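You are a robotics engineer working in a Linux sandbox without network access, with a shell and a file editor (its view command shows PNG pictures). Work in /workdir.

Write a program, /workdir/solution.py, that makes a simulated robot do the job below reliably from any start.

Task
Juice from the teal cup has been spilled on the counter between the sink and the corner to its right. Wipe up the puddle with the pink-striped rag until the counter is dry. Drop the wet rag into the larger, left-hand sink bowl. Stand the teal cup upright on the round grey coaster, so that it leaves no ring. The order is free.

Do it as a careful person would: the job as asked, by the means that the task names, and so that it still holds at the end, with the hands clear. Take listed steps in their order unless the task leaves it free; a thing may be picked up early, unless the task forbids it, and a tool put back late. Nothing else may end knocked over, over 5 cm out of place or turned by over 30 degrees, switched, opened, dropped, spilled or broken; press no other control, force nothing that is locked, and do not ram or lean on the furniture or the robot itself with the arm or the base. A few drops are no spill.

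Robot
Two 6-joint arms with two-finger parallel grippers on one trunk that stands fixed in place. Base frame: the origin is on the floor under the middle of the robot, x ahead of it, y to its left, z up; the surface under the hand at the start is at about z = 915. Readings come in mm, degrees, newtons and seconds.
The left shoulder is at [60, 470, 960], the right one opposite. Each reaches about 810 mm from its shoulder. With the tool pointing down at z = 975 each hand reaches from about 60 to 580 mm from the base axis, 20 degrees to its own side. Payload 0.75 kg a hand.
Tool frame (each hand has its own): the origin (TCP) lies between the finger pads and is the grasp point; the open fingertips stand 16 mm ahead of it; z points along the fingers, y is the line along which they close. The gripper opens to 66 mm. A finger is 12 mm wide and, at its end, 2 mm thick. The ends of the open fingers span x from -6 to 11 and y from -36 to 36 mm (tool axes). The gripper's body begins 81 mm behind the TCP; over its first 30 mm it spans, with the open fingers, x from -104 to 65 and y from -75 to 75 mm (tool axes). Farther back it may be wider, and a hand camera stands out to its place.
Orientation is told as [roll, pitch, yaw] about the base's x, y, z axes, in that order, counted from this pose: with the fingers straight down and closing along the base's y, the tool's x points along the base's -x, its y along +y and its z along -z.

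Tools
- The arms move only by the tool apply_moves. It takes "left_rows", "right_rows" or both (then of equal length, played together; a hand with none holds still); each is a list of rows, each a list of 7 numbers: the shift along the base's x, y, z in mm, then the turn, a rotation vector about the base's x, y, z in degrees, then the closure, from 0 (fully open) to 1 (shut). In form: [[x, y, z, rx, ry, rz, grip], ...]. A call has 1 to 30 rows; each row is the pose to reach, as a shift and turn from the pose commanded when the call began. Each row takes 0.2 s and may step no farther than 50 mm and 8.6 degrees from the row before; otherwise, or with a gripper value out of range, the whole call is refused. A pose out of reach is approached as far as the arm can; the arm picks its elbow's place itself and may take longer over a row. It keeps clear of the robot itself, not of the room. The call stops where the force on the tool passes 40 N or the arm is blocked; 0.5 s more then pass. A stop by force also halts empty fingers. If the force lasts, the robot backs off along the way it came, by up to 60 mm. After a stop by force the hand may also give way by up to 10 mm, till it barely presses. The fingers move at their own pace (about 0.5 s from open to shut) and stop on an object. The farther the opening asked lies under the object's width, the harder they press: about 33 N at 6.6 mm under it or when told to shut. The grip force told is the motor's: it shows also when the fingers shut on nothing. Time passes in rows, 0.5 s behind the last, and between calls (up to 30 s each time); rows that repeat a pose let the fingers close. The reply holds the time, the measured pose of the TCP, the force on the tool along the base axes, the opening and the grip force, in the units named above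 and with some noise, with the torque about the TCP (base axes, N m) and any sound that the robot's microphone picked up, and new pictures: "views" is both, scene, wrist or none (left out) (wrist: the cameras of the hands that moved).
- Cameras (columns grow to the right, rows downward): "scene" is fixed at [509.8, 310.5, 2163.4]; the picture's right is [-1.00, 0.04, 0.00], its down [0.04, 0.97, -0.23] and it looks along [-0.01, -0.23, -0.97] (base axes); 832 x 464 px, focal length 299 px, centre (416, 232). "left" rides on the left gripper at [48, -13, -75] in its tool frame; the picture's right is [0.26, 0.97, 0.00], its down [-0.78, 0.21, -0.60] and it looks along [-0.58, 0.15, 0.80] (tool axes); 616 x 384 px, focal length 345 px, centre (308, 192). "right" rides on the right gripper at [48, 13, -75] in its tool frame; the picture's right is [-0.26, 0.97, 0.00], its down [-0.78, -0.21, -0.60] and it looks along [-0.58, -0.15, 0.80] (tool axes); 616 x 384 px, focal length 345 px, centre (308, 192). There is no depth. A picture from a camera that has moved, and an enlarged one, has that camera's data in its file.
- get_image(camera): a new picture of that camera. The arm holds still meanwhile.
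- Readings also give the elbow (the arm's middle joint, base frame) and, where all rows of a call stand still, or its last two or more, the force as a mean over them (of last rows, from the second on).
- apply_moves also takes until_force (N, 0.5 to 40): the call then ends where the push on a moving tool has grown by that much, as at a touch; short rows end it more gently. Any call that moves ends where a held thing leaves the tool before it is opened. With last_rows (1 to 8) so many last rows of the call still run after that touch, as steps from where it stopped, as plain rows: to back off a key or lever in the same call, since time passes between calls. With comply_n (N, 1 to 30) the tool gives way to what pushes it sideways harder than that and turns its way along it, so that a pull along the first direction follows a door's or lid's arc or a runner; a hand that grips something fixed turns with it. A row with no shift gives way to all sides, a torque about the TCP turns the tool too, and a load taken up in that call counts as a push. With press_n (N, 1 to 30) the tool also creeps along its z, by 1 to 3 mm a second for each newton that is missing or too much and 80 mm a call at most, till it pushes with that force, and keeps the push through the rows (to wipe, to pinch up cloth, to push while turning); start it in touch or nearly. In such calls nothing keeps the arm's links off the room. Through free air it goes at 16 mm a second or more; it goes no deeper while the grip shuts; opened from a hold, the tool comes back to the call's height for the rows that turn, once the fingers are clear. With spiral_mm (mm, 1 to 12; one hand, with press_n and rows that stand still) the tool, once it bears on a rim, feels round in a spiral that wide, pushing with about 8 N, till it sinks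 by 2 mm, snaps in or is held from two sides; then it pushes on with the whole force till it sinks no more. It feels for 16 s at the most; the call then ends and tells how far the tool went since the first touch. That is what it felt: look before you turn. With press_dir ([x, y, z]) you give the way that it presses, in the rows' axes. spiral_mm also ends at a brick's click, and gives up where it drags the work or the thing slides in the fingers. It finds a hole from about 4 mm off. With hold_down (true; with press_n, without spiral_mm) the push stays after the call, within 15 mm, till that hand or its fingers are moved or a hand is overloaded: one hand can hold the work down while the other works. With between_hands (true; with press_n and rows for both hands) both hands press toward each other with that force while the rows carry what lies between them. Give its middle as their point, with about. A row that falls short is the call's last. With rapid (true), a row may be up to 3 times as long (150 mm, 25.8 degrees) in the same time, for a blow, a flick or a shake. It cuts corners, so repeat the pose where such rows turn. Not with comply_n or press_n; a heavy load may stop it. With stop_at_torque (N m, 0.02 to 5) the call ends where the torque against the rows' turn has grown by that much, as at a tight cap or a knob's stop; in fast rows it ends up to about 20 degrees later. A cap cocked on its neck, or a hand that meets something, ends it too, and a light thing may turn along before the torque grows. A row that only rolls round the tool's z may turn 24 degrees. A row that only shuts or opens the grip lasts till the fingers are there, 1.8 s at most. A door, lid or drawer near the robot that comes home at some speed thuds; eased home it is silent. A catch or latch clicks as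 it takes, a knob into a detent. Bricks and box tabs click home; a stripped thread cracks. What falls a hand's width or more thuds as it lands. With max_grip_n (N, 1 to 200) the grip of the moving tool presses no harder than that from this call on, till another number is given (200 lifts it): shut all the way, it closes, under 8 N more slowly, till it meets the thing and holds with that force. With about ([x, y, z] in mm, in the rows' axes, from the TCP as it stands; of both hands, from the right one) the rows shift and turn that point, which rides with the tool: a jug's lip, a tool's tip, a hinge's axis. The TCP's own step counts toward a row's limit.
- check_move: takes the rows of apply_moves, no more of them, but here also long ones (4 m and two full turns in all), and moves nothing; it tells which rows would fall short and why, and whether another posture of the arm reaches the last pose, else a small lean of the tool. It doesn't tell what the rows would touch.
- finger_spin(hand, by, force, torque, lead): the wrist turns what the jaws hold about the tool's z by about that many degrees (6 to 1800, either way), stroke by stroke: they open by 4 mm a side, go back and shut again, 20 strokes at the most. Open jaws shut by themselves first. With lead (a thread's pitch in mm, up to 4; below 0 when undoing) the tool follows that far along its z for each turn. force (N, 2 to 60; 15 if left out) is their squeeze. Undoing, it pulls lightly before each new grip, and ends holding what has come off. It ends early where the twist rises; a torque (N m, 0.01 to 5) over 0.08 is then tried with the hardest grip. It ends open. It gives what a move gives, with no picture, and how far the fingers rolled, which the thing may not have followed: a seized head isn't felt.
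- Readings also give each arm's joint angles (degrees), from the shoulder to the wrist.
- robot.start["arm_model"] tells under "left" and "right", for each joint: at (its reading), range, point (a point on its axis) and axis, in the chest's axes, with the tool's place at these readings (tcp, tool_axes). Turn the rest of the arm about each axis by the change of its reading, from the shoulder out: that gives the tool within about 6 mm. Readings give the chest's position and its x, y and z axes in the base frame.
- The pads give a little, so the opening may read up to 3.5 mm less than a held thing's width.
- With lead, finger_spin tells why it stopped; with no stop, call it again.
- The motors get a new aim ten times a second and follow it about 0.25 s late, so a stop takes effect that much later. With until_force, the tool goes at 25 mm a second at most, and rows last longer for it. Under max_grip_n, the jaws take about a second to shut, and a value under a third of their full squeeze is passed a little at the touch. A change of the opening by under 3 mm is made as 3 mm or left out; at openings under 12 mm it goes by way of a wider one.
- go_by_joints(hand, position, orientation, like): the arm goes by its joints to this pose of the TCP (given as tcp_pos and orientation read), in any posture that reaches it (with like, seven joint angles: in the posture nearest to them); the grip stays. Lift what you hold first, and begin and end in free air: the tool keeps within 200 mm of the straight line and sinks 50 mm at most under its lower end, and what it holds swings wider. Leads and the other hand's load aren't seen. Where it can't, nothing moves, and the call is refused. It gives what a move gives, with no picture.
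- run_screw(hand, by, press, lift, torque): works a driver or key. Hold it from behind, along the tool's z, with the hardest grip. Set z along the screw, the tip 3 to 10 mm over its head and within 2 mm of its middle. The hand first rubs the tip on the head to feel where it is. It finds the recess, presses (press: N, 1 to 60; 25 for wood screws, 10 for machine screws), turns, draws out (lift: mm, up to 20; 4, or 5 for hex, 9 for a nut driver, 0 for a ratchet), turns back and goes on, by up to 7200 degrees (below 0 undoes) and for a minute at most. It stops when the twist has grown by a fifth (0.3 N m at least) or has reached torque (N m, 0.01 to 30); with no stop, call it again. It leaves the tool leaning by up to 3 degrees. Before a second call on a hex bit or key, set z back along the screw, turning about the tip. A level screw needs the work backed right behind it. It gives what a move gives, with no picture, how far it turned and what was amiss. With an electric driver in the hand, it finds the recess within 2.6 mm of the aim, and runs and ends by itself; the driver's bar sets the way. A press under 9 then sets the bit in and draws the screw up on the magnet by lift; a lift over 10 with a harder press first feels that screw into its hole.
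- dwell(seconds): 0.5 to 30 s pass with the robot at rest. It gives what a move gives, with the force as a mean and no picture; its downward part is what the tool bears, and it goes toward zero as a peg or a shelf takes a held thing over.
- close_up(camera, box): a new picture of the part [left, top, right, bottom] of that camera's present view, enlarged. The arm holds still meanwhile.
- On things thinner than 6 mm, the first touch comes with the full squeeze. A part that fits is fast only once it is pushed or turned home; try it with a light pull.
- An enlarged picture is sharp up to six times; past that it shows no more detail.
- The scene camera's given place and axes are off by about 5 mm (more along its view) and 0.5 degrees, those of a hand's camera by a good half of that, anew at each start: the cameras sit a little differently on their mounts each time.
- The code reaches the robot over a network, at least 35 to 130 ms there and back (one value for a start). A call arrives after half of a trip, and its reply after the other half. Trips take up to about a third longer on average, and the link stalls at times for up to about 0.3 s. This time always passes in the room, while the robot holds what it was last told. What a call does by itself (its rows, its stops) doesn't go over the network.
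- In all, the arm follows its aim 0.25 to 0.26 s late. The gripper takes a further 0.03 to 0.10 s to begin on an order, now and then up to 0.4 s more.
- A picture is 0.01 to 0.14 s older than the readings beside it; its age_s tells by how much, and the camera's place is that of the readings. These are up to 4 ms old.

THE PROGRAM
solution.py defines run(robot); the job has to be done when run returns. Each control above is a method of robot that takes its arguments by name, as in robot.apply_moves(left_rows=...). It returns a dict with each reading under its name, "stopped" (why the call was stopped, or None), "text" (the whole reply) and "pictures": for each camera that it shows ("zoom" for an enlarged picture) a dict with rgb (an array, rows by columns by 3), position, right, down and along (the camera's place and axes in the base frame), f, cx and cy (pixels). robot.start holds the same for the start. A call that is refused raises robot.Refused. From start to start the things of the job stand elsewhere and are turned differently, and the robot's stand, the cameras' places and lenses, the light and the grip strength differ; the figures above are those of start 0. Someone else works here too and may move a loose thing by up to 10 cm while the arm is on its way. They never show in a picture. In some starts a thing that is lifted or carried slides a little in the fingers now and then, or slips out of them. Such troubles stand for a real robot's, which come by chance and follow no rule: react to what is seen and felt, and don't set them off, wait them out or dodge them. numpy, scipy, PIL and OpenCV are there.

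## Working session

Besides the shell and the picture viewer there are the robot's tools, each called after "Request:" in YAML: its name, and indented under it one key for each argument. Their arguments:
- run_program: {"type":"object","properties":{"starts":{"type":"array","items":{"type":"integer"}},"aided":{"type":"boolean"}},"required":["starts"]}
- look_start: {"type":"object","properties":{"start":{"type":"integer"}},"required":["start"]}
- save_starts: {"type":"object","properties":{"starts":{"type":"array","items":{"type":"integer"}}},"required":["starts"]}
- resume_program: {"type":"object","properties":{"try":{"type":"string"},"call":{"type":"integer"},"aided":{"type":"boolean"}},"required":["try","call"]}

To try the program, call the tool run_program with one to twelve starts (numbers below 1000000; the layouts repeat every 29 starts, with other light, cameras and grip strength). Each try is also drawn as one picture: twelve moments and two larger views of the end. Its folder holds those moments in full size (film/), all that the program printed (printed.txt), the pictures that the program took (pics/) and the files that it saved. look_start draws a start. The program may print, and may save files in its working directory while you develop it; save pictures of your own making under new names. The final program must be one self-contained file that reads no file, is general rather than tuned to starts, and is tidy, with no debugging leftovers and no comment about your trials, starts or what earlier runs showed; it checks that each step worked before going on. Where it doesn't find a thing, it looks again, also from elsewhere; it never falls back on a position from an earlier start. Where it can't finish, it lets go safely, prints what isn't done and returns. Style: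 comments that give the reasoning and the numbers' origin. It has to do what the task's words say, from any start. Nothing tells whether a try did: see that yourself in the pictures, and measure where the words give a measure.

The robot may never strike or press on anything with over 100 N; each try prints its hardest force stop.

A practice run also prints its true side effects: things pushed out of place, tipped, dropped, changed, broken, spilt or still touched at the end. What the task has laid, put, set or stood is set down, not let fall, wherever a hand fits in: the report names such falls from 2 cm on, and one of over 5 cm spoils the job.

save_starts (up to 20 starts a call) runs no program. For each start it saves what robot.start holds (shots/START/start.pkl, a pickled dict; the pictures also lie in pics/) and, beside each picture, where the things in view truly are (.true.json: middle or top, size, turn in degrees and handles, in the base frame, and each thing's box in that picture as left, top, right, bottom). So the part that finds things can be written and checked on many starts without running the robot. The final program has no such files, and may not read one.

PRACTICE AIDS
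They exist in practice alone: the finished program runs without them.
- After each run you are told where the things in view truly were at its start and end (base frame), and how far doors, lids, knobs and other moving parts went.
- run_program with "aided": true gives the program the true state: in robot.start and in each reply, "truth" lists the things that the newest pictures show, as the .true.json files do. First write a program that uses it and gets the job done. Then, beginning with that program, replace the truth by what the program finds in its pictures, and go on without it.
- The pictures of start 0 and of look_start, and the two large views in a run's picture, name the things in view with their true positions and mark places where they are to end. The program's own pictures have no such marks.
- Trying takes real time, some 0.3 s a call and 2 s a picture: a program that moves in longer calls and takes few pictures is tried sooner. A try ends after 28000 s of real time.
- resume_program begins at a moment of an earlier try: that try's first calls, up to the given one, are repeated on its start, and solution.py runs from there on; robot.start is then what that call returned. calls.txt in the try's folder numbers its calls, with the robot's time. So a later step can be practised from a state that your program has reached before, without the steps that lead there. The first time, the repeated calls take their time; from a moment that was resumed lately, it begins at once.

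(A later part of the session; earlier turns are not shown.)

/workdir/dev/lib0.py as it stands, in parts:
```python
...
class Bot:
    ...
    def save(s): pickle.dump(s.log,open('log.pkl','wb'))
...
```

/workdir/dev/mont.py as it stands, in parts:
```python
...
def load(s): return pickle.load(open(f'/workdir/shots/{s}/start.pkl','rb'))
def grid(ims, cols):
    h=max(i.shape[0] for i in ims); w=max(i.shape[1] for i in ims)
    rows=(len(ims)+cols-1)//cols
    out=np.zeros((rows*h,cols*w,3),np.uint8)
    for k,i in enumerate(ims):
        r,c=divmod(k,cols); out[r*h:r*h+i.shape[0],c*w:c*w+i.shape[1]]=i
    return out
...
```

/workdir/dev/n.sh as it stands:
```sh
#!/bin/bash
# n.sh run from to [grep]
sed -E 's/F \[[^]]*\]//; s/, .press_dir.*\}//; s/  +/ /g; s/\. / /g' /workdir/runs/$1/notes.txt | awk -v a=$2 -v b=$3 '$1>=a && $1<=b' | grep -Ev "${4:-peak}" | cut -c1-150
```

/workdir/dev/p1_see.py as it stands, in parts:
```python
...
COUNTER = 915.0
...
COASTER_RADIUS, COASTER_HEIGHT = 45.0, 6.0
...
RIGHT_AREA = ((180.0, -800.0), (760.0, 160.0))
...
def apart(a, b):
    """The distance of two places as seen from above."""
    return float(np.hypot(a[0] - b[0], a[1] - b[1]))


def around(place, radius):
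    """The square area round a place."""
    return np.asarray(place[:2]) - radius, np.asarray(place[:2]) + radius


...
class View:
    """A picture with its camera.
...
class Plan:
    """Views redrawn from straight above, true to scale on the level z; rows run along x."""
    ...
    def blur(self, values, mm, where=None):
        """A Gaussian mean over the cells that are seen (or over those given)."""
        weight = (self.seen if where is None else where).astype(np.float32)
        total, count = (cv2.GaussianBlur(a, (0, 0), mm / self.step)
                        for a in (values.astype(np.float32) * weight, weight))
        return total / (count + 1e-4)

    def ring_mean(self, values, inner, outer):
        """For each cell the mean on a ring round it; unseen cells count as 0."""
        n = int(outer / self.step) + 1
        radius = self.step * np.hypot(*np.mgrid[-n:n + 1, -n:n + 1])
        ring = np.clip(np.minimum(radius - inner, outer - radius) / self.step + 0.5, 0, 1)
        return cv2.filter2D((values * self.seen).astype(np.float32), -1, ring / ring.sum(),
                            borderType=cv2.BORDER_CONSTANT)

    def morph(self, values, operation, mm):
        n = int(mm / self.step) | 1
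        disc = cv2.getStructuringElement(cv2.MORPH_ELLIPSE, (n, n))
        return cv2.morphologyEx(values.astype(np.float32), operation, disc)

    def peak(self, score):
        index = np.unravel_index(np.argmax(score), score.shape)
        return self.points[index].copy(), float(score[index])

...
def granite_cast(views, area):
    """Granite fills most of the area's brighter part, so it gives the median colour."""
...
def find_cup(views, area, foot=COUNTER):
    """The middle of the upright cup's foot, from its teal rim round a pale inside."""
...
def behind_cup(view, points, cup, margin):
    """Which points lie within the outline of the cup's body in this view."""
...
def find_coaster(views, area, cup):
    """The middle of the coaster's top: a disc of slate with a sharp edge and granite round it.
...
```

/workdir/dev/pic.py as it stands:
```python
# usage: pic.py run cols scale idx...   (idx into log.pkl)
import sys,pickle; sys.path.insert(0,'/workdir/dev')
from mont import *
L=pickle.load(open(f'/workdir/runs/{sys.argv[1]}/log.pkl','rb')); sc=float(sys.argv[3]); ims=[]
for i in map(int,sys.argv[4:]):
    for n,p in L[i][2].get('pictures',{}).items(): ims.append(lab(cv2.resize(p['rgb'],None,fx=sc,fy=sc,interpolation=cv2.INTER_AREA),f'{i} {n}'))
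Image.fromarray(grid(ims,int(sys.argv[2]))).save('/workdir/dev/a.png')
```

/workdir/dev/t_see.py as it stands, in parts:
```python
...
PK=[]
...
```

```bash
cd /workdir && python - <<'E'
import pickle,numpy as np,glob
L=pickle.load(open('runs/010_start0/log.pkl','rb'))
for i in range(147,158):
    n,k,o=L[i]
    if n=='apply_moves': print(i,n,o['t'],o.get('right_opening'),o.get('right_grip_force'),o.get('right_force'),o.get('right_torque'))
print(L[151][2]['text'][:300])
print([k for k in L[151][2]])
E
cat > dev/t_co2.py <<'E'
from t_see import *
from mont import *
L=pickle.load(open('/workdir/runs/010_start0/log.pkl','rb'))
Z=[L[k][2]['pictures']['zoom'] for k in (97,98,99)]
cast=granite_cast([View(z,(0,0)) for z in Z[:2]],RIGHT_AREA); V=[View(z,cast) for z in Z]
for foot in (915,921):
  for vs,area in ((V[:2],RIGHT_AREA),(V[2:],around((378,-513),90))):
    PK.clear(); cup=find_cup(vs,area,foot); co=find_coaster(vs,area,cup); print(foot,len(vs),cup,co,PK)
ims=[]
for vs in (V[:2],V[2:]):
    p=Plan(vs,around((378,-533),110),921,0.5)
    red=p.blur(p.red,1.2); slate = np.clip((-0.07 - red) / 0.05, -1, 1) * (red > -0.4)
    hid=behind_cup(vs[0],p.points,np.array([378,-513,921.]),1.5)
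    a=np.dstack([127+127*slate]*3); a[hid]*=[1,.6,.6]; ims.append(a.astype(np.uint8))
    ims.append(np.clip(np.exp(p.light)[...,None]*[1,1,1],0,255).astype(np.uint8))
Image.fromarray(grid(ims,4)).save('/workdir/dev/a.png')
E
cd dev && python t_co2.py
```

```text
147 apply_moves 153.0 5.7 33.3 [0.1, 0.5, 2.6] [0.06, 0.2, 0.01]
149 apply_moves 154.3 5.7 33.5 [-6.1, 0.7, -10.8] [-0.07, -0.41, 0.03]
150 apply_moves 155.3 5.7 33.3 [0.8, 0.4, -11.8] [-0.05, -0.41, -0.04]
151 apply_moves 156.2 13.0 0.1 [1.6, -0.6, -7.4] [-0.03, -0.19, 0.04]
152 apply_moves 157.2 5.7 33.1 [-1.9, -0.6, -6.9] [0.17, 0.38, 0.03]
154 apply_moves 158.2 5.7 33.2 [9.7, -0.9, 2.7] [0.1, 0.4, -0.02]
155 apply_moves 158.9 5.7 32.6 [11.3, 0.9, 2.2] [0.01, 0.4, 0.01]
156 apply_moves 159.7 5.7 33.3 [9.2, 0.2, 1.8] [0.01, 0.39, 0.0]
157 apply_moves 161.6 5.7 33.5 [10.3, 0.7, 6.0] [0.0, 0.03, -0.04]
t: 156.2
left_tcp_pos: [59.9, 232.4, 1154.0]
left_orientation: [0.3, -0.4, -59.9]
left_force: [1.5, 8.1, -6.8]
left_torque: [0.2, -0.06, 0.0]
left_opening: 65.9
left_grip_force: 0.0
left_joint angles: [90.4, -20.4, 0.0, 92.6, -0.5, 107.7, 30.3]
left_elbow: [60.1, 519.0, 1262.1]
right_tcp_pos: [383.7
['stopped', 'text', 't', 'left_tcp_pos', 'left_orientation', 'left_force', 'left_torque', 'left_opening', 'left_grip_force', 'left_joint angles', 'left_elbow', 'right_tcp_pos', 'right_orientation', 'right_force', 'right_torque', 'right_opening', 'right_grip_force', 'right_joint angles', 'right_elbow', "right joints allow a turn about the tool's z of", 'chest position', 'chest axes', 'pictures']
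915 2 [ 378. -513.  915.] [ 367.5 -570.   921. ] [(0.45, 0.18), (0.45, 0.01), (1.05, 0.53), (1.06, 0.24)]
915 1 [ 378.  -512.5  915. ] None [(0.51, 0.31), (0.5, 0.01), (0.93, 0.29), (1.0, 0.16)]
921 2 [ 378.5 -509.   921. ] None [(0.46, 0.18), (0.47, 0.01), (1.01, 0.53), (1.02, 0.23)]
921 1 [ 377.  -511.5  921. ] [ 376. -514.  921.] [(0.54, 0.31), (0.54, -0.01), (1.17, 0.19), (1.25, 0.13)]
```

View /workdir/dev/a.png

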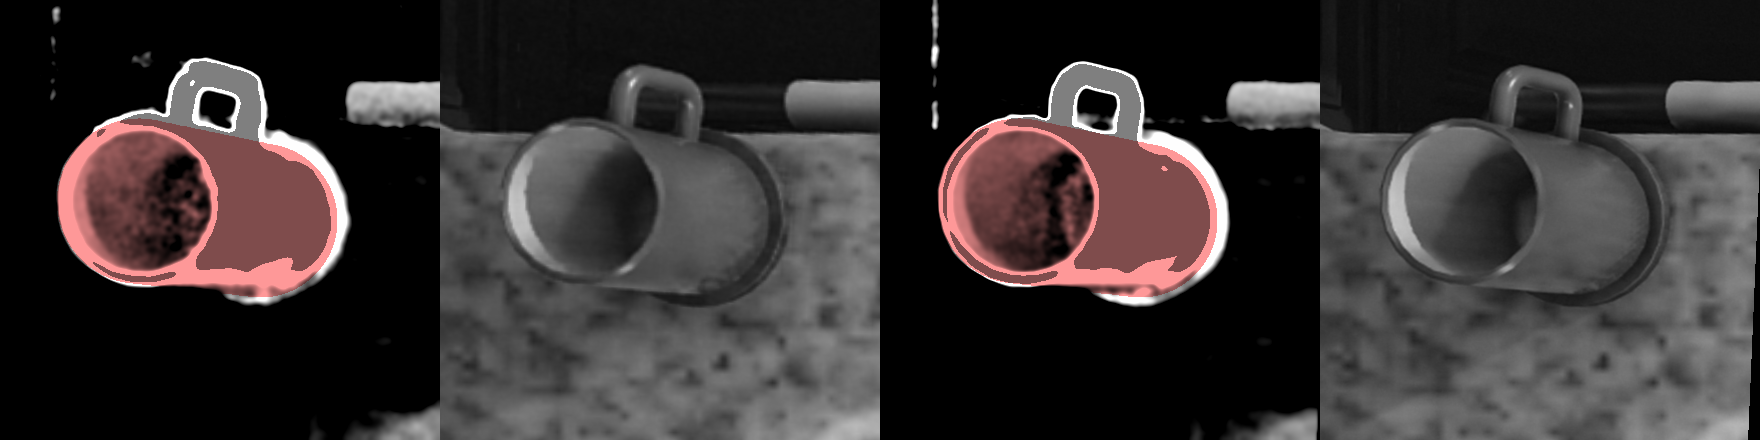

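```bash
cd /workdir && cat > dev/t_co2.py <<'E'
from t_see import *
import glob
def fc(views, area, cup, grow):
    def mean(inner, outer, least):
        shows = plan.ring_mean(plan.seen, inner, outer)
        return plan.ring_mean(slate, inner, outer) / np.maximum(shows, least)
    r = COASTER_RADIUS
    for step in (1.5, 0.5):
        plan = Plan(views, area, COUNTER + COASTER_HEIGHT, step)
        red = plan.blur(plan.red, 1.2)
        plan.seen &= ~behind_cup(views[0], plan.points, cup, 1.5)
        if grow: plan.seen &= plan.morph(red < -0.35, cv2.MORPH_DILATE, grow) == 0
        slate = np.clip((-0.07 - red) / 0.05, -1, 1) * (red > -0.4)
        edge = (mean(r - 5, r - 0.5, 0.3) - mean(r + 0.5, r + 5, 0.4)) / 2
        middle, score = plan.peak(edge + np.minimum(mean(0, r - 1, 0.1), -mean(r + 1, r + 13, 0.5)))
        area = around(middle, r + 18)
    return middle,score
for run in sorted(glob.glob('/workdir/runs/009*')+glob.glob('/workdir/runs/010*')):
    L=pickle.load(open(run+'/log.pkl','rb'))
    idx=[i for i in range(2,len(L)) if all(L[j][0]=='close_up' for j in (i-2,i-1,i))]
    for i in idx:
        Z=[L[k][2]['pictures']['zoom'] for k in (i-2,i-1,i)]
        b=[L[k][1]['box'] for k in (i-2,i-1,i)]
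        if not (b[0][2]-b[0][0]>100 and b[1][2]-b[1][0]>100 and b[2][2]-b[2][0]<70): continue
        cast=granite_cast([View(z,(0,0)) for z in Z[:2]],RIGHT_AREA); V=[View(z,cast) for z in Z]
        cup=find_cup(V[:2],RIGHT_AREA)
        if cup is None: continue
        on=find_cup(V[2:],around(cup,60),921)
        if on is None: continue
        s=f'{run[-10:]} {i} {on[:2]}'
        for grow in (0,4,6):
            m,sc=fc(V[2:],around(on,80),on,grow); m2,sc2=fc(V[:2],RIGHT_AREA,cup,grow); s+=f' | {(m-on)[:2]} {sc:.2f} G {apart(m2,on):.0f} {sc2:.2f}'
        print(s)
E
cd dev && python t_co2.py
```

```text
009_start0 8 [ 599.5 -555.5] | [  5.5 -62. ] 0.69 G 227 1.68 | [  5.5 -61. ] 0.37 G 227 1.68 | [  5.5 -61.5] 0.48 G 227 1.68
009_start0 35 [ 373.5 -515.5] | [2.5 1. ] 1.52 G 2 1.43 | [2.5 1. ] 1.53 G 2 1.45 | [2.5 1. ] 1.53 G 2 1.45
009_start7 8 [ 484. -495.] | [  6.5 -11.5] 0.52 G 122 1.36 | [  6.5 -11.5] 0.22 G 122 1.36 | [  7.  -12.5] 0.40 G 122 1.36
009_start7 33 [ 369. -437.] | [ 2.  -8.5] 1.26 G 8 1.37 | [ 2.5 -8.5] 1.08 G 9 0.89 | [ 3. -9.] 0.96 G 9 0.72
009_start7 56 [ 361.5 -448. ] | [9.  0.5] 1.23 G 8 1.12 | [9.  0.5] 1.36 G 8 1.27 | [9.  0.5] 1.36 G 8 1.29
009_start7 81 [ 370.5 -448.5] | [0.5 0.5] 1.36 G 0 1.23 | [0.5 0.5] 1.44 G 0 1.35 | [0.5 0.5] 1.43 G 0 1.35
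010_start0 8 [ 599.5 -555.5] | [  5.5 -62. ] 0.69 G 227 1.68 | [  5.5 -61. ] 0.37 G 227 1.68 | [  5.5 -61.5] 0.48 G 227 1.68
010_start0 27 [ 604.5 -639. ] | [  5.5 -67. ] 0.43 G 260 1.66 | [  5.5 -66.5] 0.36 G 260 1.66 | [  5.5 -66.5] 0.47 G 260 1.66
010_start0 43 [ 604.5 -639. ] | [  5.5 -67. ] 0.43 G 260 1.66 | [  5.5 -66.5] 0.36 G 260 1.66 | [  5.5 -66.5] 0.47 G 260 1.66
010_start0 72 [ 384.  -512.5] | [-7.  -1.5] 1.62 G 7 1.53 | [-7. -2.] 1.81 G 7 1.74 | [-7. -2.] 1.82 G 7 1.71
010_start0 99 [ 377.  -511.5] | [-1. -3.] 1.44 G 59 1.36 | [-1.  -2.5] 1.52 G 59 0.84 | [-1.  -2.5] 1.53 G 3 1.04
010_start0 138 [ 369.5 -573.5] | [ 6.5 58.5] 1.60 G 59 1.75 | [ 6.5 58.5] 1.61 G 59 1.81 | [ 6.5 58.5] 1.60 G 59 1.81
010_start0 173 [ 392.  -512.5] | [-14.   -1.5] 1.49 G 14 1.37 | [-13.5  -1.5] 1.87 G 13 1.71 | [-13.5  -1.5] 1.84 G 13 1.70
010_start7 8 [ 484. -495.] | [  6.5 -11.5] 0.52 G 122 1.36 | [  6.5 -11.5] 0.22 G 122 1.36 | [  7.  -12.5] 0.40 G 122 1.36
010_start7 46 [ 375.  -448.5] | [-3.   0.5] 1.37 G 4 1.25 | [-3.5  0.5] 1.44 G 4 1.34 | [-3.5  0.5] 1.45 G 4 1.37
010_start7 96 [ 375.  -448.5] | [-3.   0.5] 1.40 G 4 1.28 | [-3.   0.5] 1.47 G 4 1.37 | [-3.5  0.5] 1.48 G 4 1.39
```

```bash
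cd /workdir && python dev/pic.py 010_start0 3 0.62 3 4 10 && python - <<'E'
import pickle,glob,json,numpy as np
rows=[]
for s in range(29):
    f=glob.glob(f'/workdir/shots/{s}/**/*scene*.true.json',recursive=True)
    if not f: continue
    T=json.load(open(f[0])); T=T['things'] if isinstance(T,dict) else T
    g={t['name']:t for t in T}; S=np.array(g['sink']['centre'])[:2]; c=g['teal coffee cup']
    b=np.array(c['centre'][:2])-18*np.array([np.cos(np.radians(c['yaw'])),np.sin(np.radians(c['yaw']))])
    rows.append(f"{s}:S{S[0]:.0f} c({b[0]-S[0]:.0f},{b[1]-S[1]:.0f}) k({g['slate coaster']['centre'][0]-S[0]:.0f},{g['slate coaster']['centre'][1]-S[1]:.0f})")
print('; '.join(rows))
E
```

```text
0:S643 c(-33,-1099) k(-259,-1054); 1:S593 c(-104,-1023) k(-174,-1206); 2:S543 c(-39,-1207) k(-82,-1022); 3:S543 c(-101,-1114) k(-242,-1035); 4:S593 c(-56,-1126) k(-219,-936); 5:S543 c(-81,-1189) k(-263,-1201); 6:S593 c(-64,-1148) k(-183,-1035); 7:S543 c(-59,-1128) k(-172,-1081); 8:S593 c(-58,-1165) k(-205,-1024); 9:S543 c(-71,-1197) k(-160,-1037); 10:S543 c(-73,-1080) k(-226,-1150); 11:S543 c(-125,-1138) k(-178,-1008); 12:S593 c(-55,-1191) k(-189,-1123); 13:S543 c(-36,-1217) k(-186,-1030); 14:S593 c(-26,-1108) k(-262,-1076); 15:S543 c(-30,-1174) k(-177,-1173); 16:S543 c(-29,-1201) k(-226,-1126); 17:S543 c(-62,-1128) k(-208,-1076); 18:S593 c(-130,-1136) k(-170,-1022); 19:S543 c(-67,-1212) k(-211,-1138); 20:S543 c(-33,-1098) k(-200,-1029); 21:S543 c(-94,-1059) k(-255,-1194); 22:S593 c(-88,-1178) k(-210,-1119); 23:S543 c(-52,-1009) k(-198,-1204); 24:S543 c(-27,-1001) k(-149,-1017); 25:S543 c(-78,-1060) k(-264,-1022); 26:S543 c(-80,-1152) k(-258,-958); 27:S543 c(-33,-1139) k(-174,-1199); 28:S543 c(-83,-1213) k(-195,-1052)
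```

View /workdir/dev/a.png

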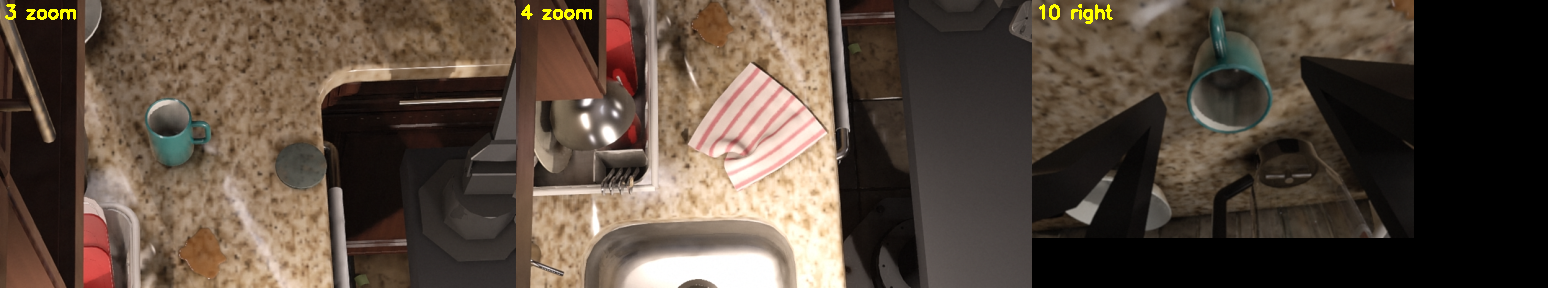

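```bash
cd /workdir && grep -n "pinch" runs/010_start2/notes.txt | head -3; dev/n.sh 010_start2 0 400 'peak' | awk '/pinch/{c++} c==1' | cut -c1-140 | head -10; echo; dev/n.sh 010_start7 0 400 'peak' | awk '/pinch/{c++} c>=1' | cut -c1-140 | head -42
```

```text
73:40 45.4 pinch [386. -32. 921.] seen (4036, np.float64(1.0))
83:51 61.5 pinch [386. -30. 921.] seen (4617, np.float64(1.0))
93:62 77.7 pinch [386. -30. 921.] seen (4486, np.float64(1.0))
40 45.4 pinch [386 -32 921.] seen (4036, np.float64(1.0))
41 47.0 right 4 goal [386 -32 964 0 0 53.3] at [384 -30.9 970.2 0.3 -0.8 53.4] open 65.60 
42 48.1 right 2 goal [386 -32 949 0 0 53.3] at [384.7 -31.7 951 -0.1 -0.1 53 ] open 65.60 
43 50.2 right 7 goal [385.3 -31.8 950 -0.1 -0 53.2] at [384.8 -31.9 929.8 -0 -0.2 53.1] open 65.60 {'press_n': 4.0 
44 52.4 right 6 goal [384.8 -31.9 929.8 -0 -0.2 53.1] at [385.5 -31.9 922 0.2 -0.4 53.1] open 0.00 {'press_n': 4.0 
45 54.6 right 8 goal [ 371.1 -52.1 1115 12 -9 53.3] at [ 374.8 -48.3 1090.2 9.6 -7.1 53.4] open 0.00 
46 57.4 right 11 goal [ 60.1 -230 1150 0 0 60 ] at [ 60.8 -226.5 1160.7 0.8 -1.1 59.9] open 65.60 
49 57.4 found rag [386.1 -30.5 921 ] 7263
50 61.5 right 12 goal [ 371.1 -50.1 1051 2.4 -1.8 53.5] at [ 366.7 -55.9 1053.6 2.7 -1.8 53.5] open 65.60 
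51 61.5 right look 79 error [ 4.8 14 -11.4 -0.7 0.6 3.5]

51 50.4 pinch [396 -66 921.] seen (4415, np.float64(0.9778029445073613))
52 52.1 right 4 goal [396 -66 964 0 0 50.3] at [396.6 -66.9 968.3 0.1 -0.3 50.4] open 65.70 
53 53.1 right 2 goal [396 -66 949 0 0 50.3] at [396.3 -66.5 951.2 0.1 -0.3 50.4] open 65.70 
54 55.2 right 7 goal [396.1 -66.3 950.1 0 -0.2 50.3] at [396.2 -66.5 931.6 0.2 -0.4 50.4] open 65.70 {'press_n': 4.0 
55 61.8 right 6 goal [396.2 -66.5 931.6 0.2 -0.4 50.4] at [396.5 -65.4 930.2 0.4 -0.7 50.4] open 8.50 {'press_n': 4.0 
56 64.1 right 8 goal [ 380 -85.2 1115 9.2 -7.7 50.3] at [ 383 -80.3 1086.3 6.6 -5.5 50 ] open 8.40 
57 66.3 right 8 goal [ 441.5 -155 1100 -11.5 -16.4 90 ] at [ 438.2 -155.3 1106.3 -10.4 -15.5 90.1] open 8.30 
58 68.3 right 7 goal [ 461.5 -205 963 -11.5 -16.4 90 ] at [ 460.8 -204.7 953.2 -12 -15 90.9] open 8.30 
59 69.9 right 5 goal [ 461.2 -204.9 958.1 -11.7 -15.7 90.4] at [ 461.4 -205.4 945.6 -11.5 -15.9 90.7] open 5.70 {'press_n': 4.0 
60 74.9 right 22 goal [ 489 -279.7 945.6 -11.5 -16.4 90 ] at [ 489.9 -271.6 941.8 -9.9 -17.7 89.8] open 5.70 {'press_n': 4.0 
61 79.9 right 22 goal [ 436.5 -227 945.6 -11.5 -16.4 90 ] at [ 434.4 -228.1 943.3 -10.5 -17.6 89.5] open 5.70 {'press_n': 4.0 
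62 81.6 right 5 goal [ 461.5 -205 945.6 -11.5 -16.4 90 ] at [ 474.1 -212.5 942 -10.7 -18.9 88.9] open 5.70 {'press_n': 4.0 
63 83.2 right 5 goal [ 441.5 -185 1100 -11.5 -16.4 90 ] at [ 431.3 -178.6 1082.3 -12.1 -14.1 90.1] open 5.70 
64 85.8 right 10 goal [ 410 4 1115 26.5 -19.6 53.6] at [ 403.6 5.9 1105.7 25.7 -18.5 55.1] open 5.60 
64 85.8 margin 178.72
65 85.8 wet 57 [ 495 -249.5 915 ]
66 88.6 right 10 goal [ 475 -185.5 1100 -11.5 -16.4 90 ] at [ 472.5 -179.9 1101.4 -10.1 -16 89.5] open 5.70 
67 90.4 right 6 goal [ 492 -235.5 963 -11.5 -16.4 90 ] at [ 489 -233.3 950.1 -12.2 -14.3 90.4] open 5.70 
68 92.0 right 5 goal [ 490.5 -234.4 956.6 -11.8 -15.3 90.2] at [ 489.6 -233.4 943.7 -11.6 -15.2 90.2] open 5.70 {'press_n': 4.0 
69 96.7 right 20 goal [ 492 -235.5 943.7 -11.5 -16.4 90 ] at [ 489.5 -236.2 942.5 -10.7 -18 89.8] open 5.70 {'press_n': 4.0 
70 98.3 right 5 goal [ 475 -215.5 1100 -11.5 -16.4 90 ] at [ 477.8 -217.5 1088.4 -11.9 -15.4 89.9] open 5.70 
71 100.9 right 10 goal [ 410 4 1115 26.5 -19.6 53.6] at [ 411.2 2.9 1107.9 25.2 -18.9 54.4] open 5.60 
71 100.9 margin 174.76
72 100.9 wet 0 
73 103.4 right 8 goal [ 355 -96 1105 35 0 90.] at [ 361.3 -89.9 1090.6 34 1 88.7] open 5.60 
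74 104.4 right 2 goal [ 355 -96 1105 35 0 90.] at [ 354.1 -97 1104.2 35.1 0.5 89.9] open 5.60 
75 107.8 left 14 goal [ 355 29.6 1083.6 -75 -0 -90 ] at [ 350.8 27.1 1077.8 -74.4 0.3 -89.9] open 65.90 
76 109.0 left 3 goal [ 355 -38 1065.5 -75 -0 -90 ] at [ 354.5 -36 1063.1 -75.1 0.3 -90.1] open 65.90 
77 109.0 left look None error [-3.5 0.3 -2.6 0 0 0 ]
78 110.8 left 5 goal [ 355 -100.8 1048.7 -75 -0 -90 ] at [ 355 -100.5 1047.3 -75.2 0.2 -89.8] open 65.90 
79 110.8 left look None error [-3.5 0.3 -2.6 0 0 0 ]
80 113.1 left 3 goal [ 355 -100.7 1048 -75.1 0.1 -89.9] at [ 352.7 -103.5 1047.9 -75.2 0.4 -90.1] open 9.00 
81 114.7 right 3 goal [ 354.5 -96.5 1104.6 35.1 0.2 89.9] at [ 355.1 -98.5 1104.3 35.2 0.4 90.2] open 65.50 
82 116.2 right 4 goal [ 355 -147.6 1178.7 35 0 90 ] at [ 356.8 -146.4 1176.4 35 0.7 90.5] open 65.50 
83 119.8 left 15 goal [ 400 124 1125 -6.4 -6.3 -45.5] at [ 400.9 120.8 1128.3 -6.6 -6.3 -46.9] open 8.50 
84 123.2 left 14 goal [ 400 594 1115 0 0 0.] at [ 401.4 590.6 1116.5 0.1 -0.2 -0.5] open 8.40 
85 125.4 left 8 goal [500 594 895 0 0 0.] at [498.9 597.9 900.2 0.2 -0.3 -0.5] open 8.40 
86 127.6 left 6 goal [499.4 595.9 897.6 0.1 -0.2 -0.2] at [499 597.5 898.8 0.2 -0.3 0.5] open 65.90 
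87 129.8 left 8 goal [ 400 594 1115 0 0 0.] at [ 404.3 595.2 1103 -0.5 1.9 0.5] open 65.90 
88 129.8 left look None error [-3.5 0.3 -2.6 0 0 0 ]
89 133.8 left 15 goal [ 60 230 1150 0 0 -60.] at [ 59.6 231.2 1155.4 -0.2 -1 -59.6] open 65.90 
90 136.2 right 9 goal [ 60 -230 1150 0 0 60.] at [ 58.2 -229.9 1166.2 0.2 -1.8 61.4] open 65.50 
```

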